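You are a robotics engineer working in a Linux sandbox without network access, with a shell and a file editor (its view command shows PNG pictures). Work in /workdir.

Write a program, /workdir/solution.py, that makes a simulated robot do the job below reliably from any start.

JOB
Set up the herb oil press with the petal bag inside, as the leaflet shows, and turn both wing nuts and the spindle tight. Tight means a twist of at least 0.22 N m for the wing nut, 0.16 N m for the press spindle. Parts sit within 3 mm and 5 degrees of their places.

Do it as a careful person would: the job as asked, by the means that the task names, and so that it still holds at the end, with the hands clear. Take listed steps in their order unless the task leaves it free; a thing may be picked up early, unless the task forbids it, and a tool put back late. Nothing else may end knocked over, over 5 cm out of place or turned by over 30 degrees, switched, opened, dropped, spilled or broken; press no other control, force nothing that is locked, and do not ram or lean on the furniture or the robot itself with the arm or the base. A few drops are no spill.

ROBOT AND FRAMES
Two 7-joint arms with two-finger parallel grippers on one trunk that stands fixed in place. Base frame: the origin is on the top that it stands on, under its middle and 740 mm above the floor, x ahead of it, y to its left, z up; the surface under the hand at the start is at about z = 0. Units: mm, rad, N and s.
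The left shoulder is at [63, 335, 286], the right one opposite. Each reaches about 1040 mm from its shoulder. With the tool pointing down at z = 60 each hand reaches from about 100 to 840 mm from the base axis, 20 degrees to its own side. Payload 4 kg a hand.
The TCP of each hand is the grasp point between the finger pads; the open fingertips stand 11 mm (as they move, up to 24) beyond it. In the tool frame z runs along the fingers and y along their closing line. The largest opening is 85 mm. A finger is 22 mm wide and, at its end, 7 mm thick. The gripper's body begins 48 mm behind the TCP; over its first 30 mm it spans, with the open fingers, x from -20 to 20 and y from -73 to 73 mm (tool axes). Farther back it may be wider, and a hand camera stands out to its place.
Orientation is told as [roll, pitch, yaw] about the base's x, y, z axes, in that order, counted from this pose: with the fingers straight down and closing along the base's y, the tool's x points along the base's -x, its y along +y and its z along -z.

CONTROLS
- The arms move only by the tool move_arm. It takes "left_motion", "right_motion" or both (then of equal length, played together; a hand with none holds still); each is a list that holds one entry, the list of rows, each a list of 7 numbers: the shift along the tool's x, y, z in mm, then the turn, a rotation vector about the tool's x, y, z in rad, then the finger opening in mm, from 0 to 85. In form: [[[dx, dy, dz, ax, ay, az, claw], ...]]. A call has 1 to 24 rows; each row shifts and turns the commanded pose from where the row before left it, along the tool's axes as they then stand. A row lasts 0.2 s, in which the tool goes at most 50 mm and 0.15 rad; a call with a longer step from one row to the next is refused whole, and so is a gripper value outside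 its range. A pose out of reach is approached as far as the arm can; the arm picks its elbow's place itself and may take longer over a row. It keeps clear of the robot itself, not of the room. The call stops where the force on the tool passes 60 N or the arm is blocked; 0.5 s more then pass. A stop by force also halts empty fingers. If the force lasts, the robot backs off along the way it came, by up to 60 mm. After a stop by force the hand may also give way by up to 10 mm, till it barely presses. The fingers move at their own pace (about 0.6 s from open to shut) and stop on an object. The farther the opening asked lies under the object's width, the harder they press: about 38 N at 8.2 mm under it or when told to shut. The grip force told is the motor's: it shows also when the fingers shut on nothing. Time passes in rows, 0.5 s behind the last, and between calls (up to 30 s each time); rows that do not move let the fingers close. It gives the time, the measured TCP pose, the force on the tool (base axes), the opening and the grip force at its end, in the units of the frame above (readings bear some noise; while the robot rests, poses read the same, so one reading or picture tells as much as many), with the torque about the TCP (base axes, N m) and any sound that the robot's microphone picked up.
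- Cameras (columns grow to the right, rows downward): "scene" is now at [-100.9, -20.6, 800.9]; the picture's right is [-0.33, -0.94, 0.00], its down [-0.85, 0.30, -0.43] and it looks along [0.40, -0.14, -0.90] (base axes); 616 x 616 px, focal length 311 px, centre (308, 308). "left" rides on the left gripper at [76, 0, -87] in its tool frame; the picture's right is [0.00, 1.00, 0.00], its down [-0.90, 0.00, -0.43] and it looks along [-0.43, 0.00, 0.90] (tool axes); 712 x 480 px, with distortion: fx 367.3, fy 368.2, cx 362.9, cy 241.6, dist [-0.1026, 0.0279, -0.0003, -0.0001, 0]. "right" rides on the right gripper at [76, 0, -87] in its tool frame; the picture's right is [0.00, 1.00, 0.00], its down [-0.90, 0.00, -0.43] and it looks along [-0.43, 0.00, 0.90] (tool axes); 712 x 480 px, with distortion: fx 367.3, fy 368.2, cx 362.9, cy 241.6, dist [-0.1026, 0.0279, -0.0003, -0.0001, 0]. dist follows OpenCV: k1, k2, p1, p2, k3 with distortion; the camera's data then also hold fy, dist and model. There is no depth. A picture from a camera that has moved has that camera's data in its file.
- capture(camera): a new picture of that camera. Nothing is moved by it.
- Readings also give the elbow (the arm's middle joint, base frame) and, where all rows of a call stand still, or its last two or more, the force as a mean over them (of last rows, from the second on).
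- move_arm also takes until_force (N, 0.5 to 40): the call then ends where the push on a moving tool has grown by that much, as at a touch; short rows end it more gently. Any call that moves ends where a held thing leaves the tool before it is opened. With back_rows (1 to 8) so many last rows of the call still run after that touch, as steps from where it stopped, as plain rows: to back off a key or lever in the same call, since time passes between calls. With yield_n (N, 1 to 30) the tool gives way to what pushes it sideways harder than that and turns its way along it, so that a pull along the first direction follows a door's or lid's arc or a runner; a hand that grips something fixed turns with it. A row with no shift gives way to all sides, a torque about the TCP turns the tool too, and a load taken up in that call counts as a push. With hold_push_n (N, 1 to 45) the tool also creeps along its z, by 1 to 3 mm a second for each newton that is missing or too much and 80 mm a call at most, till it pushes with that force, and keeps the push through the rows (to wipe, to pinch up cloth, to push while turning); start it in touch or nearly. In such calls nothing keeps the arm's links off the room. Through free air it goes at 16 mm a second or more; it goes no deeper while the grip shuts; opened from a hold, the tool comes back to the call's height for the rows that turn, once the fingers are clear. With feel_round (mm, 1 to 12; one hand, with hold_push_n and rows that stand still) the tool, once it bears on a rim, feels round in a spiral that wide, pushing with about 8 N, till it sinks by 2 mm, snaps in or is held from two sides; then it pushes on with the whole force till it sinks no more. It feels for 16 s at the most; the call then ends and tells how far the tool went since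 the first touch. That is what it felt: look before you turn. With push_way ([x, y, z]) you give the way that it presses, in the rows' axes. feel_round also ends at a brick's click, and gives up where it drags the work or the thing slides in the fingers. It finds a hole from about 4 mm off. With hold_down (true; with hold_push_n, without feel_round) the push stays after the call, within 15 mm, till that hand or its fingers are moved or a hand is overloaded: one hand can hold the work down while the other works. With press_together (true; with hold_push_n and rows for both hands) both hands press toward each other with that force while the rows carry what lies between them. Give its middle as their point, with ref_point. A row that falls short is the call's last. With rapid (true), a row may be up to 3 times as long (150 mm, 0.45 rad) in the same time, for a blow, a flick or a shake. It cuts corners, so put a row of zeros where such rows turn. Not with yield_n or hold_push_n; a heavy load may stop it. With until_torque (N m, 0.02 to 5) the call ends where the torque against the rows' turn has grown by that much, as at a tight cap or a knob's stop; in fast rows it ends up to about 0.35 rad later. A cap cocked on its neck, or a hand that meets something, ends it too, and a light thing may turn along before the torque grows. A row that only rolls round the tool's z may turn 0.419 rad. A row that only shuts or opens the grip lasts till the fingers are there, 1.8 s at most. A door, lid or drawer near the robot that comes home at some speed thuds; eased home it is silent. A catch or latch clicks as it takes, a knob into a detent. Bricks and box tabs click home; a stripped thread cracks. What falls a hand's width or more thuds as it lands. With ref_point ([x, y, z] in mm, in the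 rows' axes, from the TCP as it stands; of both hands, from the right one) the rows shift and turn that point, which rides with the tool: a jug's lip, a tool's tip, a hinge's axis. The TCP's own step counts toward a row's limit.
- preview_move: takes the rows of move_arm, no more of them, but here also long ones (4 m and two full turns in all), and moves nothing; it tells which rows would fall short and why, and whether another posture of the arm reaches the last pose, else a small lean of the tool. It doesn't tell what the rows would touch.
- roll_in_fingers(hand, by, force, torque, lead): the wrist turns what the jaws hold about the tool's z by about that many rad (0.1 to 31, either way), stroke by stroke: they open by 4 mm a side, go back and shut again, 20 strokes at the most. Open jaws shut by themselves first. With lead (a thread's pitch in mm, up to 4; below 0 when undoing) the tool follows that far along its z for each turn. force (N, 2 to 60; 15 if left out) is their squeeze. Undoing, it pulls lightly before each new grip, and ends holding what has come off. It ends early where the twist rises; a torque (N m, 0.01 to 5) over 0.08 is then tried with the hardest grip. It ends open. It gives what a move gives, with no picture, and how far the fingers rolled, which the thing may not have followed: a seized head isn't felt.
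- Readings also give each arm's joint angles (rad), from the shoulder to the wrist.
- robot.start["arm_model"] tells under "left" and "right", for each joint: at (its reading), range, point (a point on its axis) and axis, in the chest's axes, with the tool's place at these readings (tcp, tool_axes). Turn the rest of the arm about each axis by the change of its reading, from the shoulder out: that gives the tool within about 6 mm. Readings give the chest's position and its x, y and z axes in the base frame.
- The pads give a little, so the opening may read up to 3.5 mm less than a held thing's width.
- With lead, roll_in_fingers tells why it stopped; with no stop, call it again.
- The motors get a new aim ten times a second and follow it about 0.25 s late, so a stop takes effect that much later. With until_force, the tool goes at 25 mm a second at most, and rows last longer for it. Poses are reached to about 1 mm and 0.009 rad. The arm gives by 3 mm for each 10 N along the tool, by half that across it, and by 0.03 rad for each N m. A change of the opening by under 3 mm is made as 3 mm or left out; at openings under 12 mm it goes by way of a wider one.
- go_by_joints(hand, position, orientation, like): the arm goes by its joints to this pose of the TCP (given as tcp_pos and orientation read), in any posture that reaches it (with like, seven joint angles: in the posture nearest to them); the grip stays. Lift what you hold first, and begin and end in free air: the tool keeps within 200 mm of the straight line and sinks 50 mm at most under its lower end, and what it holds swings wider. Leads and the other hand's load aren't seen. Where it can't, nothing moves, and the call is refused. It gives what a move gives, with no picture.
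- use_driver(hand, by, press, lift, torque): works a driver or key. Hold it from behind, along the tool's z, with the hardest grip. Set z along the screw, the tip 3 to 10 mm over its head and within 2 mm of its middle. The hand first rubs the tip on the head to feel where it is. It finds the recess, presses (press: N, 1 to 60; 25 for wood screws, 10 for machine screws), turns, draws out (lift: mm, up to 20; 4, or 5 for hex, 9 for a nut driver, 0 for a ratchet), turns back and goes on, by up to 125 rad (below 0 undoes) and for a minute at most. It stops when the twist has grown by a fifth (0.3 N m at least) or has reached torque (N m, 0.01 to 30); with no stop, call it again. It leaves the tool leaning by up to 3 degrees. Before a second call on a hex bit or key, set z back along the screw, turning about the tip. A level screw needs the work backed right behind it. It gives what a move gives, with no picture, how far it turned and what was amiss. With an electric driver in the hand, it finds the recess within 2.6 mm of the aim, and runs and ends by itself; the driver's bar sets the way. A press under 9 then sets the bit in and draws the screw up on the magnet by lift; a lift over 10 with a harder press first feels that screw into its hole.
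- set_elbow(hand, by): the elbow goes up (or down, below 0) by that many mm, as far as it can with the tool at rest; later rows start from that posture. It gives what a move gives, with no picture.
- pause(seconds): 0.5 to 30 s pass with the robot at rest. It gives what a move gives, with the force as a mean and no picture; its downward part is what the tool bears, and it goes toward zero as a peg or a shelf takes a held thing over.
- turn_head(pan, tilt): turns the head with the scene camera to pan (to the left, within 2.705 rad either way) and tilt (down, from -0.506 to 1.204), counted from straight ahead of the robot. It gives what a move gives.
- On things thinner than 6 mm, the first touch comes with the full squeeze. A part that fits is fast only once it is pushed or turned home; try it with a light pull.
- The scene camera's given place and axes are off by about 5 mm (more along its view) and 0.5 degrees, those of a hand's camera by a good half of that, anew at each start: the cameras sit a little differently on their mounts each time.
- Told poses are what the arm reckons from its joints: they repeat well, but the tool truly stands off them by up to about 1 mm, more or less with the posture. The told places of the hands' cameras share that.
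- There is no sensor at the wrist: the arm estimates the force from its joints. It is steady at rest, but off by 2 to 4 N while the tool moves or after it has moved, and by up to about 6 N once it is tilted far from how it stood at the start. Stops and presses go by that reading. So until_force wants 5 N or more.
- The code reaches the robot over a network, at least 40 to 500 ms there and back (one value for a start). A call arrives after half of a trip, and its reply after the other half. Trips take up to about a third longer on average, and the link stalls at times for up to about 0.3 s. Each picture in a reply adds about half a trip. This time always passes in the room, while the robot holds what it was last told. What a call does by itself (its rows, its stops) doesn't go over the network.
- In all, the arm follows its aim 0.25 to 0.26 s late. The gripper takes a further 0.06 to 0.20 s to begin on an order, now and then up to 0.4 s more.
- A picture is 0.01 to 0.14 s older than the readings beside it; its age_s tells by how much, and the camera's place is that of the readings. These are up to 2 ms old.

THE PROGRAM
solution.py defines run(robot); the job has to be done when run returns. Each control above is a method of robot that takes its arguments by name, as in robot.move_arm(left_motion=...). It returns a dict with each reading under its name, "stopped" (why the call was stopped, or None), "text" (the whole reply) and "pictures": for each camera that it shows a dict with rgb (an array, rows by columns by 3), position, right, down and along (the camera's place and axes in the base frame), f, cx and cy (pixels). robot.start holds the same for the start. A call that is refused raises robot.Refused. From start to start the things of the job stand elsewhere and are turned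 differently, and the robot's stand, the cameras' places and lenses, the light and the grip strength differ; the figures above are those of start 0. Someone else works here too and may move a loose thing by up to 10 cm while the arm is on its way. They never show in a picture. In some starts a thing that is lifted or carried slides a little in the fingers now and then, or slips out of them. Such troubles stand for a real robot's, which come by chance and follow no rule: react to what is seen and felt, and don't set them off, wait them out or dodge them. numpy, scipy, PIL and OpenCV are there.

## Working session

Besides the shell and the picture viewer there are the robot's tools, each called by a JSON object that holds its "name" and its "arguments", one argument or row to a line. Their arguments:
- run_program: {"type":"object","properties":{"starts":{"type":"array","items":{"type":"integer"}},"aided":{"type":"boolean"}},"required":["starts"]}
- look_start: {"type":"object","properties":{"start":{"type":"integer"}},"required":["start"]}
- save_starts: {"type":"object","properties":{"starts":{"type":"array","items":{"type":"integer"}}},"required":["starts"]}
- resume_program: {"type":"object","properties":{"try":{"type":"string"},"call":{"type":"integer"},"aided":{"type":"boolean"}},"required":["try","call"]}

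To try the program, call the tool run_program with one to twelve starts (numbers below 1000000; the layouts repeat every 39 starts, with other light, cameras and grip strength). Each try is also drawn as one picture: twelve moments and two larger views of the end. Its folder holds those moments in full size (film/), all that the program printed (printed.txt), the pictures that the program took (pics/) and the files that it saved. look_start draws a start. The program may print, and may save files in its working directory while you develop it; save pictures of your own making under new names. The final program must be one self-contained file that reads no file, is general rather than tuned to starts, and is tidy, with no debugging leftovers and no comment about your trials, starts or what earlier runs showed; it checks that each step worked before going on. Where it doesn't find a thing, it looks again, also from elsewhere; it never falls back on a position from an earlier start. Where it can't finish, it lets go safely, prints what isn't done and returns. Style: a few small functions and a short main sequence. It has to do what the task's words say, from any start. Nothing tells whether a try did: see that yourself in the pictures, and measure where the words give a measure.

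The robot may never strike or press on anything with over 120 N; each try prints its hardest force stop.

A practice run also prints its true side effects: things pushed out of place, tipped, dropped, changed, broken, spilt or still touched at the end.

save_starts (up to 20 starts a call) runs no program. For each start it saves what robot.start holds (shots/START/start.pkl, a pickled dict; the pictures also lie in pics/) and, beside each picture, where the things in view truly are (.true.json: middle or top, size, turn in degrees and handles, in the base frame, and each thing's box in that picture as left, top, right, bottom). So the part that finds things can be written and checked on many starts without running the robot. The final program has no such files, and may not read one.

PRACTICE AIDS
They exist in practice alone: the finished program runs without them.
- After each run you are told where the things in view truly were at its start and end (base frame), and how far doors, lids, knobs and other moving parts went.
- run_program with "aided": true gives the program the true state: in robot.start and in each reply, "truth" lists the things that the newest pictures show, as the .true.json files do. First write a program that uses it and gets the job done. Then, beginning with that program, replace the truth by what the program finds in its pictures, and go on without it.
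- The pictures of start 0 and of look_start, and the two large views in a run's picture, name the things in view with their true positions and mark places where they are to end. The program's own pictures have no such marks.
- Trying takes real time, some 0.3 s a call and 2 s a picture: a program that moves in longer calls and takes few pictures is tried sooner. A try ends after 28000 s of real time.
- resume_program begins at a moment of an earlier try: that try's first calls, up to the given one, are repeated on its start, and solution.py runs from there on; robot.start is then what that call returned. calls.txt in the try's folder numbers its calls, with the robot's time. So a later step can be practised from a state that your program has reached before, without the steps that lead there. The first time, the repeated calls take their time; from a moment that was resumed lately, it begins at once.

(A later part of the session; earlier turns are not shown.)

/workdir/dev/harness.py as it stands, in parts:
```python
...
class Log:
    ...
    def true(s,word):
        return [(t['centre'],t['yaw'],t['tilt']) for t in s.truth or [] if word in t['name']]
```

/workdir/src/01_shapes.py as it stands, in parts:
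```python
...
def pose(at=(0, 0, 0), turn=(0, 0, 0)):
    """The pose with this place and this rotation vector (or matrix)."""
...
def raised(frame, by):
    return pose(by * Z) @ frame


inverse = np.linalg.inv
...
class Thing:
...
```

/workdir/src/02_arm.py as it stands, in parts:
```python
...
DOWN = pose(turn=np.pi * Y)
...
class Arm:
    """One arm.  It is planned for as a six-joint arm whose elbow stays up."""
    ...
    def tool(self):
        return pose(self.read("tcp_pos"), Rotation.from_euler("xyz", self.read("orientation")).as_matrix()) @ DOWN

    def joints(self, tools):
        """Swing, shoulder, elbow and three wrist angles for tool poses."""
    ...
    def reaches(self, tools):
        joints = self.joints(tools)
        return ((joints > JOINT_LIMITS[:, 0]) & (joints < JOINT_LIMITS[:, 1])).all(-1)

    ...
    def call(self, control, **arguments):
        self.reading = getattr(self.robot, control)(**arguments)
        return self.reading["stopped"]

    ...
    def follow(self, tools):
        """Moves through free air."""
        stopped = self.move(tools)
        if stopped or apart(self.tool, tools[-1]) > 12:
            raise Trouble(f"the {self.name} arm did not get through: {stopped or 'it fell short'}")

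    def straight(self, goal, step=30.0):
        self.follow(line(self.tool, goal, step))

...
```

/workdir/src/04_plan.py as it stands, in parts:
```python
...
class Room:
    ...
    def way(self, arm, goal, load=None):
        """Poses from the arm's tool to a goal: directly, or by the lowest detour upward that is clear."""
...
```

```bash
cd /workdir && cat dev/geo.py && cat tab.py && python3 tab.py | head -60; ls runs runs/005_start35 runs/005_start35/pics | head -80
```

```text
"""dev: measure shapes with edge fits"""
import numpy as np, cv2, json, glob
from scipy.optimize import least_squares
from scipy.spatial.transform import Rotation as Rot
def rotm(v): return cv2.Rodrigues(np.asarray(v,float))[0]
class V:
    def __init__(s,f):
        s.d=json.load(open(f[:-4]+'.json')); s.bgr=cv2.imread(f); s.im=cv2.GaussianBlur(s.bgr.astype('f4'),(0,0),.7)
        s.hand='left' if 'left' in f else 'right'; s.name=f
        s.R=np.array([s.d['right'],s.d['down'],s.d['along']]).T; u,_,vt=np.linalg.svd(s.R); s.R=u@vt; s.p=np.array(s.d['position'])
    def cam(s,c): return s.p+s.R@c[:3], s.R@rotm(c[3:]/100)
    def proj(s,P,c):
        p,R=s.cam(c); q=(P-p)@R; x=q[:,0]/q[:,2]; y=q[:,1]/q[:,2]; k1,k2,p1,p2,k3=s.d['dist']; r=x*x+y*y; g=1+k1*r+k2*r*r
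        return np.c_[(x*g+2*p1*x*y+p2*(r+2*x*x))*s.d['f']+s.d['cx'],(y*g+p1*(r+2*y*y)+2*p2*x*y)*s.d['fy']+s.d['cy']]
    def ray(s,uv,c):
        K=np.array([[s.d['f'],0,s.d['cx']],[0,s.d['fy'],s.d['cy']],[0,0,1]]); n=cv2.undistortPoints(np.array(uv,float).reshape(-1,1,2),K,np.array(s.d['dist'],float))[:,0]
        p,R=s.cam(c); return p,np.c_[n,np.ones(len(n))]@R.T
def circle(c,r,n=60,ax=None):
    a=np.arange(n)*2*np.pi/n; P=np.c_[np.cos(a),np.sin(a),0*a]; T=np.c_[-np.sin(a),np.cos(a),0*a]
    if ax is not None: P=P@ax.T;T=T@ax.T
    return np.array(c)+r*P,T
def line(a,b,n=12):
    a=np.array(a,float);b=np.array(b,float);t=(np.arange(n)+.5)/n
    return a+t[:,None]*(b-a),np.tile((b-a)/np.linalg.norm(b-a),(n,1))
def sides(c,r,z0,z1,eye,n=10):
    d=eye[:2]-np.array(c[:2]); L=np.linalg.norm(d); a=np.arctan2(d[1],d[0]); b=np.arccos(min(1,r/L)); o=[]
    for s in (1,-1):
        x,y=np.array(c[:2])+r*np.array([np.cos(a+s*b),np.sin(a+s*b)]); o.append(line([x,y,z0],[x,y,z1],n))
    return o
def fit(model,x0,views,names,fixed=(),sched=(8,6,4,3,2,2)):
    """model(params,view)->list of (P,T)"""
    free=[k for k in x0 if k not in fixed]; x=dict(x0)
    def cc(x,v): return np.array([x[f'{v.hand[0]}{i}'] for i in range(6)])
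    def pts(x,v):
        l=model(x,v,v.cam(cc(x,v))[0]); P=np.vstack([a for a,b in l]);T=np.vstack([b for a,b in l]); uv=v.proj(P,cc(x,v)); t=v.proj(P+.1*T,cc(x,v))-uv
        t/=np.linalg.norm(t,axis=1)[:,None]+1e-9; return uv,np.c_[t[:,1],-t[:,0]]
    for L in sched:
        obs=[]
        for v in views:
            uv,n=pts(x,v); d=np.arange(-L-1,L+1.01,.25); S=(uv[:,None]+n[:,None]*d[None,:,None]).astype('f4')
            pr=cv2.remap(v.im,S[...,0],S[...,1],cv2.INTER_CUBIC); g=np.linalg.norm(pr[:,4:]-pr[:,:-4],axis=2); dd=d[2:-2]
            k=(g*np.exp(-.5*(dd/L)**2)).argmax(1); m=g[np.arange(len(k)),k]
            for _ in range(4):
                kk=np.clip(k[:,None]+np.array([-1,0,1]),0,len(dd)-1); k=kk[np.arange(len(k)),np.take_along_axis(g,kk,1).argmax(1)]
            w=np.clip((m-4)/15,0,1)*(uv>3).all(1)*(uv<[708,476]).all(1)*(np.abs(dd[k])<L)
            obs.append((uv+n*dd[k][:,None],n,w))
        def res(z):
            y=dict(x);y.update(zip(free,z))
            return np.concatenate([w*((pts(y,v)[0]-o)*n).sum(1) for v,(o,n,w) in zip(views,obs)]+[[(y[k]-x0[k])*.1 for k in free]])
        r=least_squares(res,[x[k] for k in free],loss='cauchy',f_scale=L/5,max_nfev=12); x.update(zip(free,r.x))
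    e=np.abs(r.fun[r.fun!=0]); print('median',np.median(e).round(2),{k:round(float(x[k]),2) for k in free})
    return x,[pts(x,v)[0] for v in views]
def show(views,uvs,out,size=500,cols=3):
    ims=[]
    for v,uv in zip(views,uvs):
        ok=(uv>0).all(1)&(uv<[712,480]).all(1); u=uv[ok] if ok.any() else np.array([[300,200.]])
        c=(u.min(0)+u.max(0))/2; h=(u.max(0)-u.min(0)).max()/2+15; s=size/2/h
        M=np.array([[-s,0,size/2+s*c[0]],[0,-s,size/2+s*c[1]]]); im=cv2.warpAffine(v.bgr,M,(size,size),flags=cv2.INTER_CUBIC)
        im=(255*(im/255.)**.7).astype('u1')
        for p in u@M[:,:2].T+M[:,2]: cv2.circle(im,(int(p[0]*4),int(p[1]*4)),4,(255,0,255),-1,cv2.LINE_AA,2)
        ims.append(im)
    while len(ims)%cols: ims.append(ims[0]*0)
    cv2.imwrite(out,np.vstack([np.hstack(ims[i:i+cols]) for i in range(0,len(ims),cols)]))
def VV(*l): return [V(glob.glob(f'runs/{a}_start35/pics/{b}_*.png')[0]) for a,b in (s.split('/') for s in l)]
def rect(v,c,o,ex,ey,xr,yr,size=500,grid=10):
    s=size/max(xr[1]-xr[0],yr[1]-yr[0]); X,Y=np.meshgrid(xr[0]+np.arange(size)/s,yr[1]-np.arange(size)/s)
    P=np.array(o)+X.reshape(-1,1)*np.array(ex)+Y.reshape(-1,1)*np.array(ey); uv=v.proj(P,c).astype('f4').reshape(size,size,2)
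    im=cv2.remap(v.bgr,uv[...,0],uv[...,1],cv2.INTER_CUBIC); im=(255*(im/255.)**.6).astype('u1'); ov=im.copy()
    for x in range(int(np.ceil(xr[0]/grid))*grid,int(xr[0]+size/s),grid):
        u=int(round((x-xr[0])*s)); cv2.line(ov,(u,0),(u,size),(255,255,0),1); cv2.putText(im,str(x),(u+1,size-3),0,.35,(0,0,255));cv2.putText(ov,str(x),(u+1,size-3),0,.35,(0,0,255))
    for y in range(int(np.ceil((yr[1]-size/s)/grid))*grid,int(yr[1])+1,grid):
        u=int(round((yr[1]-y)*s)); cv2.line(ov,(0,u),(size,u),(255,255,0),1); cv2.putText(im,str(y),(1,u-1),0,.35,(0,0,255));cv2.putText(ov,str(y),(1,u-1),0,.35,(0,0,255))
    return cv2.addWeighted(im,.65,ov,.35,0)
import json,glob,collections
rows=collections.defaultdict(list)
for s in range(39):
    th={}
    for c in ['scene','left','right']:
        d=json.load(open(f'shots/{s}/pics/000_{c}.true.json'))
        for t in d['things']:
            th[(t['name'],tuple(t['centre']))]=t
    for k,t in th.items(): rows[k[0]].append((s,t))
for n,l in rows.items():
    print(n,len(l),set(tuple(t['size']) for s,t in l), set(k for s,t in l for k in t))
    print('  '+' | '.join(f"{s}: {int(t['centre'][0])},{int(t['centre'][1])},{int(t['centre'][2])} y{int(t['yaw'])} t{t['tilt']}" for s,t in l))
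press base 39 {(180.0, 120.0, 140.0)} {'name', 'tilt', 'foot_top_z', 'size', 'yaw', 'box', 'centre'}
  0: 238,-148,70 y-90 t0 | 1: 238,2,70 y-90 t0 | 2: 238,-148,70 y-90 t0 | 3: 238,-48,70 y-90 t0 | 4: 238,-148,70 y-90 t0 | 5: 238,-148,70 y-90 t0 | 6: 238,-148,70 y-90 t0 | 7: 238,-48,70 y-90 t0 | 8: 238,-148,70 y-90 t0 | 9: 238,52,70 y-90 t0 | 10: 238,-98,70 y-90 t0 | 11: 238,52,70 y-90 t0 | 12: 238,-48,70 y-90 t0 | 13: 238,-148,70 y-90 t0 | 14: 238,-148,70 y-90 t0 | 15: 238,-148,70 y-90 t0 | 16: 238,-148,70 y-90 t0 | 17: 238,-98,70 y-90 t0 | 18: 238,-148,70 y-90 t0 | 19: 238,-148,70 y-90 t0 | 20: 238,-148,70 y-90 t0 | 21: 238,-148,70 y-90 t0 | 22: 238,-148,70 y-90 t0 | 23: 238,-48,70 y-90 t0 | 24: 238,-48,70 y-90 t0 | 25: 238,-148,70 y-90 t0 | 26: 238,-48,70 y-90 t0 | 27: 326,46,70 y-6 t0 | 28: 238,-48,70 y-90 t0 | 29: 238,-148,70 y-90 t0 | 30: 255,-152,70 y-4 t0 | 31: 238,-148,70 y-90 t0 | 32: 238,-148,70 y-90 t0 | 33: 238,-148,70 y-90 t0 | 34: 238,-148,70 y-90 t0 | 35: 238,-98,70 y-90 t0 | 36: 238,-48,70 y-90 t0 | 37: 238,-148,70 y-90 t0 | 38: 238,-48,70 y-90 t0
drip dish 39 {(90.0, 90.0, 26.0)} {'name', 'tilt', 'foot_top_z', 'size', 'yaw', 'centre'}
  0: 197,63,22 y-84 t0 | 1: 198,254,22 y-92 t0 | 2: 190,104,22 y-94 t0 | 3: 205,197,22 y-92 t0 | 4: 209,107,22 y-82 t0 | 5: 189,99,22 y-88 t0 | 6: 191,113,22 y-100 t0 | 7: 212,199,22 y-87 t0 | 8: 184,115,22 y-94 t0 | 9: 216,303,22 y-88 t0 | 10: 202,137,22 y-88 t0 | 11: 202,346,22 y-95 t0 | 12: 210,194,22 y-90 t0 | 13: 180,112,22 y-98 t0 | 14: 192,100,22 y-86 t0 | 15: 185,98,22 y-99 t0 | 16: 185,88,22 y-81 t0 | 17: 194,138,22 y-93 t0 | 18: 200,92,22 y-82 t0 | 19: 213,92,22 y-90 t0 | 20: 198,67,22 y-82 t0 | 21: 177,88,22 y-93 t0 | 22: 199,80,22 y-80 t0 | 23: 198,194,22 y-91 t0 | 24: 197,204,22 y-90 t0 | 25: 178,93,22 y-98 t0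 | 26: 199,197,22 y-89 t0 | 27: 281,297,22 y-90 t0 | 28: 213,192,22 y-90 t0 | 29: 180,98,22 y-98 t0 | 30: 200,90,22 y-89 t0 | 31: 183,90,22 y-89 t0 | 32: 186,83,22 y-92 t0 | 33: 193,112,22 y-97 t0 | 34: 197,84,22 y-87 t0 | 35: 212,147,22 y-89 t0 | 36: 206,196,22 y-89 t0 | 37: 191,106,22 y-97 t0 | 38: 213,192,22 y-90 t0
perforated cylinder 39 {(58.0, 58.0, 64.0)} {'name', 'tilt', 'foot_top_z', 'size', 'yaw', 'centre'}
  0: 364,199,41 y157 t0 | 1: 371,385,41 y-10 t0 | 2: 208,203,41 y-94 t0 | 3: 218,297,41 y-92 t0 | 4: 377,260,41 y104 t0 | 5: 195,199,41 y-88 t0 | 6: 219,210,41 y-100 t0 | 7: 218,299,41 y-87 t0 | 8: 201,214,41 y-94 t0 | 9: 354,367,41 y85 t0 | 10: 209,237,41 y-88 t0 | 11: 221,445,41 y-95 t0 | 12: 221,294,41 y-90 t0 | 13: 203,210,41 y-98 t0 | 14: 194,201,41 y-86 t0 | 15: 211,195,41 y-99 t0 | 16: 180,188,41 y-81 t0 | 17: 209,237,41 y-93 t0 | 18: 403,155,38 y-118 t15 | 19: 403,240,38 y57 t15 | 20: 401,130,38 y116 t14 | 21: 193,187,41 y-93 t0 | 22: 263,264,39 y-90 t17 | 23: 209,294,41 y-91 t0 | 24: 207,304,41 y-90 t0 | 25: 202,190,41 y-98 t0 | 26: 207,297,41 y-89 t0 | 27: 384,394,41 y-6 t0 | 28: 223,292,41 y-90 t0 | 29: 380,166,41 y81 t0 | 30: 208,190,41 y-89 t0 | 31: 285,185,41 y82 t0 | 32: 200,183,41 y-92 t0 | 33: 215,210,41 y-97 t0 | 34: 202,184,41 y-87 t0 | 35: 220,247,41 y-89 t0 | 36: 214,297,41 y-89 t0 | 37: 213,205,41 y-97 t0 | 38: 223,292,41 y-90 t0
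petal bag 39 {(46.0, 46.0, 36.0)} {'name', 'tilt', 'foot_top_z', 'size', 'yaw', 'box', 'centre'}
  0: 303,25,27 y-8 t0 | 1: 426,286,23 y-108 t78 | 2: 403,159,23 y47 t23 | 3: 332,213,27 y-65 t0 | 4: 350,143,27 y-111 t0 | 5: 325,176,27 y-84 t0 | 6: 307,82,27 y-100 t0 | 7: 392,306,27 y-173 t0 | 8: 336,86,27 y123 t0 | 9: 305,449,27 y-72 t0 | 10: 332,84,27 y-63 t0 | 11: 325,416,27 y-69 t0 | 12: 376,166,27 y5 t0 | 13: 289,35,27 y-173 t0 | 14: 370,48,27 y-73 t0 | 15: 309,27,27 y87 t0 | 16: 388,144,23 y60 t22 | 17: 367,204,27 y90 t0 | 18: 299,247,27 y68 t0 | 19: 385,0,23 y-121 t27 | 20: 300,114,27 y-160 t0 | 21: 345,135,27 y-30 t0 | 22: 327,185,27 y83 t0 | 23: 368,79,23 y52 t78 | 24: 350,197,27 y-62 t0 | 25: 322,24,27 y76 t0 | 26: 424,354,23 y-81 t78 | 27: 465,496,23 y-5 t100 | 28: 308,223,27 y-176 t0 | 29: 306,44,27 y100 t0 | 30: 351,56,27 y152 t0 | 31: 348,71,27 y16 t0 | 32: 291,32,27 y31 t0 | 33: 319,56,27 y-86 t0 | 34: 306,162,27 y129 t0 | 35: 381,135,27 y-176 t0 | 36: 380,105,23 y-97 t21 | 37: 364,60,27 y85 t0 | 38: 350,383,23 y-56 t78
wooden piston 39 {(50.0, 50.0, 46.0)} {'name', 'tilt', 'foot_top_z', 'size', 'yaw', 'box', 'centre'}
  0: 383,110,32 y-11 t0 | 1: 342,188,32 y10 t0 | 2: 367,266,29 y-151 t16 | 3: 343,338,32 y107 t0 | 4: 296,215,32 y-78 t0 | 5: 339,251,32 y149 t0 | 6: 383,226,32 y-123 t0 | 7: 375,116,30 y-31 t21 | 8: 319,258,32 y-24 t0 | 9: 416,458,30 y48 t22 | 10: 410,208,29 y-50 t16 | 11: 337,244,30 y3 t23 | 12: 321,317,32 y83 t0 | 13: 393,133,29 y126 t17 | 14: 311,153,32 y7 t0 | 15: 319,223,32 y64 t0 | 16: 310,254,32 y-170 t0 | 17: 333,288,32 y-51 t0 | 18: 380,41,32 y-178 t0 | 19: 315,247,32 y178 t0 | 20: 327,225,32 y2 t0 | 21: 328,221,32 y33 t0 | 22: 354,14,30 y165 t20 | 23: 338,281,32 y-174 t0 | 24: 368,331,32 y125 t0 | 25: 311,140,32 y-149 t0 | 26: 340,209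,32 y-40 t0 | 27: 402,270,32 y-70 t0 | 28: 348,317,32 y-59 t0 | 29: 306,212,32 y4 t0 | 30: 331,266,29 y153 t17 | 31: 368,145,32 y-74 t0 | 32: 379,116,32 y-16 t0 | 33: 353,193,32 y41 t0 | 34: 370,242,32 y-176 t0 | 35: 418,226,29 y-116 t17 | 36: 384,321,32 y75 t0 | 37: 353,175,32 y13 t0 | 38: 359,149,32 y67 t0
crossbar 39 {(172.0, 30.0, 14.0)} {'name', 'tilt', 'foot_top_z', 'size', 'yaw', 'box', 'centre'}
  0: 336,-549,22 y23 t5 | 1: 344,-394,21 y-23 t11 | 2: 273,-508,24 y0 t0 | 3: 273,-408,24 y0 t0 | 4: 273,-508,24 y0 t0 | 5: 392,-443,16 y89 t0 | 6: 273,-508,24 y0 t0 | 7: 273,-408,24 y0 t0 | 8: 273,-508,24 y0 t0 | 9: 276,-310,24 y4 t0 | 10: 373,-461,19 y-34 t5 | 11: 273,-308,24 y0 t0 | 12: 333,-378,23 y-170 t5 | 13: 273,-508,24 y0 t0 | 14: 273,-508,24 y0 t0 | 15: 273,-508,24 y0 t0 | 16: 351,-539,16 y84 t0 | 17: 273,-458,24 y0 t0 | 18: 306,-510,23 y78 t17 | 19: 273,-508,24 y0 t0 | 20: 273,-508,24 y0 t0 | 21: 267,-508,24 y0 t0 | 22: 349,-548,13 y178 t26 | 23: 378,-435,16 y-156 t0 | 24: 332,-458,13 y176 t17 | 25: 330,-508,23 y161 t5 | 26: 339,-448,20 y-28 t9 | 27: 373,-308,24 y0 t0 | 28: 337,-440,23 y-147 t5 | 29: 273,-508,24 y0 t0 | 30: 331,-545,20 y-125 t19 | 31: 319,-545,23 y-24 t13 | 32: 273,-508,24 y0 t0 | 33: 273,-508,24 y0 t0 | 34: 365,-537,20 y-162 t5 | 35: 273,-458,24 y0 t0 | 36: 357,-447,15 y-163 t13 | 37: 273,-508,24 y0 t0 | 38: 274,-409,24 y-2 t0
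spacer sleeve 78 {(18.0, 18.0, 50.0)} {'name', 'tilt', 'foot_top_z', 'size', 'yaw', 'box', 'centre'}
  0: 195,-375,34 y-93 t0 | 0: 277,-459,34 y50 t0 | 1: 311,-119,9 y-180 t90 | 1: 260,-283,34 y25 t0 | 2: 387,-513,34 y-85 t0 | 2: 398,-393,34 y104 t0 | 3: 310,-263,34 y118 t0 | 3: 339,-336,34 y-107 t0 | 4: 287,-580,9 y0 t90 | 4: 451,-411,9 y-93 t90 | 5: 197,-346,34 y-92 t0 | 5: 308,-402,34 y-127 t0 | 6: 356,-452,34 y-35 t0 | 6: 273,-353,34 y-90 t0 | 7: 370,-219,34 y-112 t0 | 7: 386,-364,34 y-167 t0 | 8: 324,-448,34 y-94 t0 | 8: 305,-577,9 y-2 t90 | 9: 398,-277,34 y-135 t0 | 9: 315,-380,9 y14 t90 | 10: 316,-268,34 y38 t0 | 10: 270,-283,34 y-89 t0 | 11: 348,-381,9 y0 t90 | 11: 395,-292,34 y-151 t0 | 12: 394,-201,34 y-32 t0 | 12: 279,-223,34 y-92 t0 | 13: 198,-353,34 y-90 t0 | 13: 322,-400,34 y62 t0 | 14: 288,-299,25 y82 t0 | 14: 399,-322,34 y113 t0 | 15: 375,-339,34 y-3 t0 | 15: 320,-332,34 y-37 t0 | 16: 323,-339,34 y100 t0 | 16: 289,-398,34 y-172 t0 | 17: 282,-381,34 y160 t0 | 17: 315,-223,9 y-180 t90 | 18: 368,-430,34 y-63 t0 | 18: 376,-533,34 y95 t0 | 19: 331,-434,34 y89 t0 | 19: 407,-377,34 y-173 t0 | 20: 198,-353,34 y-90 t0 | 20: 395,-377,34 y122 t0 | 21: 349,-312,34 y-56 t0 | 21: 306,-282,9 y-7 t90 | 22: 370,-446,34 y-152 t0 | 22: 333,-449,34 y19 t0 | 23: 388,-183,9 y179 t90 | 23: 311,-182,9 y0 t90 | 24: 375,-395,34 y54 t0 | 24: 267,-378,34 y-17 t0 | 25: 401,-282,9 y-176 t90 | 25: 397,-436,34 y-138 t0 | 26: 246,-371,34 y8 t0 | 26: 351,-366,34 y-107 t0 | 27: 387,-270,34 y-178 t0 | 27: 402,-123,34 y-179 t0 | 28: 203,-281,34 y-90 t0 | 28: 301,-204,9 y3 t90 | 29: 198,-353,34 y-90 t0 | 29: 391,-315,34 y-147 t0 | 30: 198,-353,34 y-90 t0 | 30: 303,-279,9 y1 t90 | 31: 362,-327,34 y-92 t0 | 31: 401,-350,34 y-80 t0 | 32: 371,-458,34 y-85 t0 | 32: 319,-369,34 y-141 t0 | 33: 368,-311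,34 y92 t0 | 33: 309,-453,34 y168 t0 | 34: 349,-331,34 y166 t0 | 34: 387,-340,34 y-126 t0 | 35: 287,-416,34 y109 t0 | 35: 351,-265,34 y160 t0 | 36: 391,-230,34 y113 t0 | 36: 330,-231,34 y-176 t0 | 37: 290,-458,34 y-54 t0 | 37: 273,-353,34 y-90 t0 | 38: 304,-214,34 y-26 t0 | 38: 400,-226,34 y-54 t0
wing nut 68 {(42.0, 18.0, 23.0)} {'name', 'tilt', 'foot_top_z', 'size', 'yaw', 'box', 'centre'}
  0: 335,-354,18 y34 t90 | 1: 188,-278,21 y0 t0 | 1: 290,-319,18 y179 t90 | 2: 382,-451,18 y-30 t90 | 3: 188,-328,21 y0 t0 | 3: 338,-454,11 y173 t81 | 4: 281,-451,18 y33 t90 | 5: 322,-548,18 y-27 t104 | 5: 332,-454,18 y-23 t90 | 6: 266,-457,18 y46 t90 | 6: 418,-456,9 y-8 t90 | 7: 397,-330,18 y1 t90 | 7: 397,-265,18 y-36 t90 | 8: 188,-428,21 y0 t0 | 8: 253,-460,18 y-111 t90 | 9: 186,-235,21 y4 t0 | 9: 298,-262,18 y-158 t90 | 10: 186,-360,21 y1 t0 | 10: 363,-266,18 y-122 t90 | 11: 305,-247,18 y-8 t90 | 11: 403,-158,18 y-105 t90 | 12: 191,-295,21 y-2 t0 | 12: 419,-291,13 y-39 t66 | 13: 305,-313,18 y16 t90 | 13: 314,-438,18 y-7 t90 | 14: 387,-458,18 y-3 t90 | 14: 386,-391,18 y71 t90 | 15: 273,-428,21 y0 t0 | 16: 188,-428,21 y0 t0 | 16: 250,-467,18 y63 t90 | 17: 188,-378,21 y0 t0 | 17: 302,-295,18 y149 t90 | 18: 416,-472,9 y-13 t90 | 19: 273,-428,21 y0 t0 | 20: 392,-448,18 y58 t90 | 20: 323,-391,18 y56 t90 | 21: 303,-554,11 y-170 t82 | 22: 189,-414,21 y-2 t0 | 22: 362,-324,18 y-7 t90 | 23: 300,-330,18 y-89 t90 | 23: 320,-248,18 y78 t90 | 24: 188,-328,21 y0 t0 | 24: 355,-242,18 y-14 t90 | 25: 188,-428,21 y0 t0 | 25: 322,-323,18 y-96 t90 | 26: 276,-332,18 y173 t90 | 26: 408,-369,18 y172 t91 | 27: 436,-259,18 y103 t90 | 27: 419,-166,18 y163 t90 | 28: 193,-356,21 y0 t0 | 28: 278,-357,21 y0 t0 | 29: 327,-449,18 y-102 t90 | 29: 388,-457,18 y-104 t90 | 30: 188,-428,21 y0 t0 | 30: 371,-322,18 y-106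 t90 | 31: 307,-330,18 y145 t90 | 32: 286,-561,9 y137 t90 | 33: 304,-297,9 y-82 t90 | 33: 388,-359,18 y153 t90 | 34: 359,-469,18 y159 t90 | 35: 188,-378,21 y0 t0 | 35: 273,-378,21 y0 t0 | 36: 192,-329,21 y2 t0 | 36: 320,-336,18 y116 t90 | 37: 376,-454,18 y-162 t90 | 37: 336,-330,18 y-2 t90 | 38: 192,-326,21 y-2 t0 | 38: 347,-218,18 y94 t90
press spindle 39 {(46.0, 46.0, 84.0)} {'name', 'tilt', 'foot_top_z', 'size', 'yaw', 'box', 'centre'}
  0: 378,-450,25 y-95 t75 | 1: 388,-285,20 y-91 t83 | 2: 357,-297,21 y96 t67 | 3: 420,-327,21 y-52 t67 | 4: 384,-371,25 y-104 t75 | 5: 295,-279,20 y130 t83 | 6: 420,-386,21 y77 t67 | 7: 322,-230,25 y-17 t75 | 8: 423,-296,24 y-2 t94 | 9: 349,-147,25 y-170 t75 | 10: 378,-328,25 y59 t75 | 11: 394,-222,22 y-36 t69 | 12: 319,-253,25 y-94 t75 | 13: 396,-431,25 y-112 t75 | 14: 328,-347,25 y19 t75 | 15: 334,-430,25 y148 t75 | 16: 358,-388,51 y180 t0 | 17: 410,-388,21 y5 t67 | 18: 355,-352,25 y64 t75 | 19: 357,-311,21 y42 t67 | 20: 316,-312,21 y120 t67 | 21: 299,-399,25 y96 t75 | 22: 361,-380,51 y178 t0 | 23: 349,-351,25 y179 t75 | 24: 354,-325,25 y-171 t75 | 25: 358,-388,51 y180 t0 | 26: 441,-339,20 y-43 t83 | 27: 483,-100,21 y85 t67 | 28: 351,-294,25 y68 t75 | 29: 320,-364,25 y30 t75 | 30: 321,-404,25 y-138 t75 | 31: 420,-405,21 y13 t67 | 32: 295,-268,16 y112 t75 | 33: 405,-451,20 y170 t83 | 34: 315,-392,25 y161 t75 | 35: 358,-338,51 y180 t0 | 36: 415,-315,21 y18 t67 | 37: 302,-407,25 y-117 t75 | 38: 439,-331,20 y36 t83
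press leaflet 39 {(420.0, 193.0, 265.0)} {'name', 'tilt', 'foot_top_z', 'size', 'yaw', 'box', 'centre'}
  0: 528,-148,133 y-90 t0 | 1: 525,-1,133 y-89 t0 | 2: 528,-212,133 y-89 t0 | 3: 533,-27,133 y-90 t0 | 4: 533,-165,133 y-89 t0 | 5: 521,-44,133 y-90 t0 | 6: 526,-53,133 y-89 t0 | 7: 528,-48,133 y-90 t0 | 8: 528,-148,133 y-90 t0 | 9: 528,52,133 y-90 t0 | 10: 528,-98,133 y-90 t0 | 11: 528,52,133 y-90 t0 | 12: 528,-48,133 y-90 t0 | 13: 523,-140,133 y-90 t0 | 14: 527,-136,133 y-89 t0 | 15: 529,-100,133 y-89 t0 | 16: 530,-109,133 y-90 t0 | 17: 529,-39,133 y-88 t0 | 18: 534,-163,133 y-90 t0 | 19: 533,-134,133 y-90 t0 | 20: 526,-151,133 y-89 t0 | 21: 520,-67,133 y-90 t0 | 22: 528,-148,133 y-90 t0 | 23: 528,-48,133 y-90 t0 | 24: 524,-44,133 y-90 t0 | 25: 528,-148,133 y-90 t0 | 26: 534,-36,133 y-90 t0 | 27: 631,12,133 y-90 t0 | 28: 534,-136,133 y-89 t0 | 29: 528,-148,133 y-90 t0 | 30: 530,-166,133 y-89 t0 | 31: 528,-148,133 y-90 t0 | 32: 526,-152,133 y-91 t0 | 33: 527,-88,133 y-91 t0 | 34: 524,-137,133 y-89 t0 | 35: 525,-98,133 y-91 t0 | 36: 528,-48,133 y-90 t0 | 37: 528,-159,133 y-90 t0 | 38: 528,-48,133 y-90 t0
screw board 39 {(240.0, 270.0, 37.0)} {'name', 'tilt', 'foot_top_z', 'size', 'yaw', 'box', 'centre'}
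  0: 267,-453,19 y-93 t0 | 1: 273,-278,19 y-90 t0 | 2: 273,-428,19 y-90 t0 | 3: 273,-328,19 y-90 t0 | 4: 273,-428,19 y-90 t0 | 5: 269,-424,19 y-92 t0 | 6: 273,-428,19 y-90 t0 | 7: 273,-328,19 y-90 t0 | 8: 273,-428,19 y-90 t0 | 9: 271,-230,19 y-86 t0 | 10: 271,-358,19 y-89 t0 | 11: 273,-228,19 y-90 t0 | 12: 276,-298,19 y-92 t0 | 13: 273,-428,19 y-90 t0 | 14: 273,-428,19 y-90 t0 | 15: 273,-428,19 y-90 t0 | 16: 273,-428,19 y-90 t0 | 17: 273,-378,19 y-90 t0 | 18: 269,-429,19 y-86 t0 | 19: 273,-428,19 y-90 t0 | 20: 273,-428,19 y-90 t0 | 21: 268,-428,19 y-90 t0 | 22: 274,-417,19 y-92 t0 | 23: 273,-328,19 y-90 t0 | 24: 273,-328,19 y-90 t0 | 25: 273,-428,19 y-90 t0 | 26: 273,-328,19 y-90 t0 | 27: 373,-228,19 y-90 t0 | 28: 278,-357,19 y-90 t0 | 29: 273,-428,19 y-90 t0 | 30: 273,-428,19 y-90 t0 | 31: 278,-432,19 y-91 t0 | 32: 273,-428,19 y-90 t0 | 33: 273,-428,19 y-90 t0 | 34: 269,-435,19 y-90 t0 | 35: 273,-378,19 y-90 t0 | 36: 277,-326,19 y-88 t0 | 37: 273,-428,19 y-90 t0 | 38: 277,-329,19 y-92 t0
dish board 30 {(240.0, 270.0, 9.0)} {'name', 'tilt', 'foot_top_z', 'size', 'yaw', 'box', 'centre'}
  0: 252,109,5 y-84 t0 | 1: 259,291,5 y-92 t0 | 2: 253,140,5 y-94 t0 | 3: 266,235,5 y-92 t0 | 4: 263,155,5 y-82 t0 | 5: 247,141,5 y-88 t0 | 6: 257,142,5 y-100 t0 | 7: 270,242,5 y-87 t0 | 8: 246,150,5 y-94 t0 | 9: 274,344,5 y-88 t0 | 10: 261,178,5 y-88 t0 | 11: 265,380,5 y-95 t0 | 12: 271,234,5 y-90 t0 | 13: 245,144,5 y-98 t0 | 15: 251,128,5 y-99 t0 | 17: 256,174,5 y-93 t0 | 19: 273,132,5 y-90 t0 | 20: 251,115,5 y-82 t0 | 23: 258,233,5 y-91 t0 | 24: 257,244,5 y-90 t0 | 25: 243,124,5 y-98 t0 | 26: 258,238,5 y-89 t0 | 27: 341,337,5 y-90 t0 | 28: 273,232,5 y-90 t0 | 29: 245,129,5 y-98 t0 | 30: 259,131,5 y-89 t0 | 31: 242,132,5 y-89 t0 | 34: 255,127,5 y-87 t0 | 36: 265,238,5 y-89 t0 | 37: 256,139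,5 y-97 t0
runs:
002_start1
004_start35
005_start35
006_start35
007_start35
008_start35
009_start35
010_start35
011_start35
012_start35
013_start35
014_start35
015_start35
016_start35
017_start35

runs/005_start35:
calls.txt
film
film.png
pics
printed.txt
solution.py

runs/005_start35/pics:
000_left.json
000_left.png
000_right.json
000_right.png
000_scene.json
000_scene.png
007_left.json
007_left.png
012_left.json
012_left.png
017_left.json
017_left.png
022_left.json
022_left.png
027_left.json
027_left.png
032_left.json
032_left.png
036_left.json
036_left.png
042_left.json
042_left.png
047_left.json
047_left.png
052_left.json
052_left.png
057_left.json
057_left.png
062_left.json
062_left.png
067_left.json
067_left.png
074_right.json
074_right.png
079_right.json
079_right.png
084_right.json
084_right.png
089_left.json
089_left.png
091_left.json
091_left.png
094_left.json
094_left.png
095_right.json
095_right.png
099_left.json
099_left.png
100_right.json
100_right.png
103_left.json
103_left.png
104_right.json
104_right.png
```

View /workdir/start0/pics/000_scene.png

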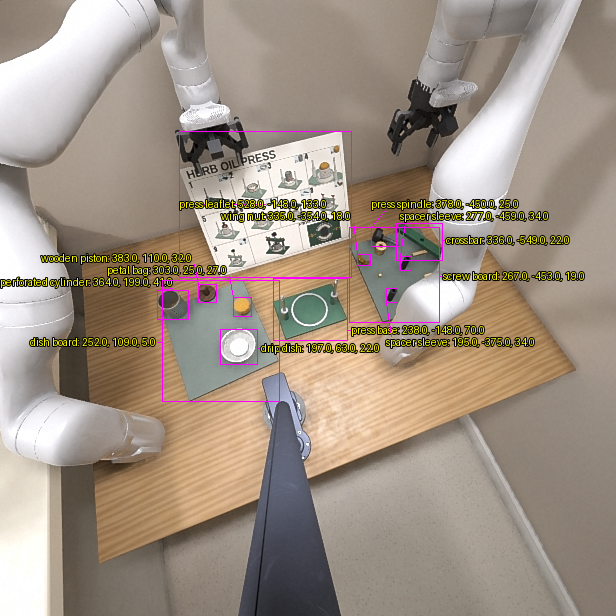

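```bash
cd /workdir && cat > dev/survey1.py <<'EOF'
import sys; sys.path.insert(0,'/workdir/dev')
from harness import Log
import pickle,json,os,time
def park(arm):
    arm.straight(raised(arm.tool,max(1,400-arm.tool[2,3])),45)
    goal=pose((320,arm.side*380,400),np.pi*Z)@DOWN
    j=arm.joints(goal); s=arm.side
    like=[-s*j[0],j[1],0,j[2],s*j[3],j[4],s*j[5]]
    arm.call('go_by_joints',hand=arm.name,position=goal[:3,3].tolist(),orientation=Rotation.from_matrix((goal@inverse(DOWN))[:3,:3]).as_euler('xyz').tolist(),like=[float(v) for v in like])
    return goal
def run(robot):
    np.set_printoptions(precision=2,suppress=True,linewidth=200)
    n=int(os.getcwd().split('start')[-1])%39
    tr={t['name']:t for c in ('scene','left','right') for t in json.load(open(f'/workdir/shots/{n}/pics/000_{c}.true.json'))['things']}
    robot=Log(robot); arms=[Arm(robot,h) for h in ('left','right')]
    bx,by,_=tr['press base']['centre']; room=Room(right=by-600,left=by+700,back=bx+400)
    room.things+=[Thing('base',pose((bx,by,0),np.radians(tr['press base']['yaw'])*Z)),Thing('leaflet',pose((*tr['press leaflet']['centre'][:2],0)))]
    homes=[park(a) for a in arms]
    robot.turn_head(pan=0,tilt=1.1); robot.capture(camera='scene')
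    for arm,home in zip(arms,homes):
        c=np.array([bx+85,by+arm.side*280,0]); az=np.arctan2(*(c-arm.shoulder)[1::-1])
        views=[pose(c+313*Z,(az+np.pi+a)*Z)@DOWN@pose(60*X) for a in (-2.1,0,2.1)]
        c=np.array([bx,by,0]); az=np.arctan2(*(c-arm.shoulder)[1::-1])
        views+=[pose(c+200*Z,(az+np.pi+a)*Z)@DOWN for a in (2.25,.75,-.75,-2.25)]
        for v in views:
            print(arm.reaches(v),arm.joints(v))
            arm.follow(room.way(arm,v)); robot.capture(camera=arm.name)
        if arm.name=='left': arm.follow(room.way(arm,home))
EOF
cat src/01_shapes.py src/02_arm.py src/04_plan.py dev/survey1.py > solution.py
```

```text
(no output)
```

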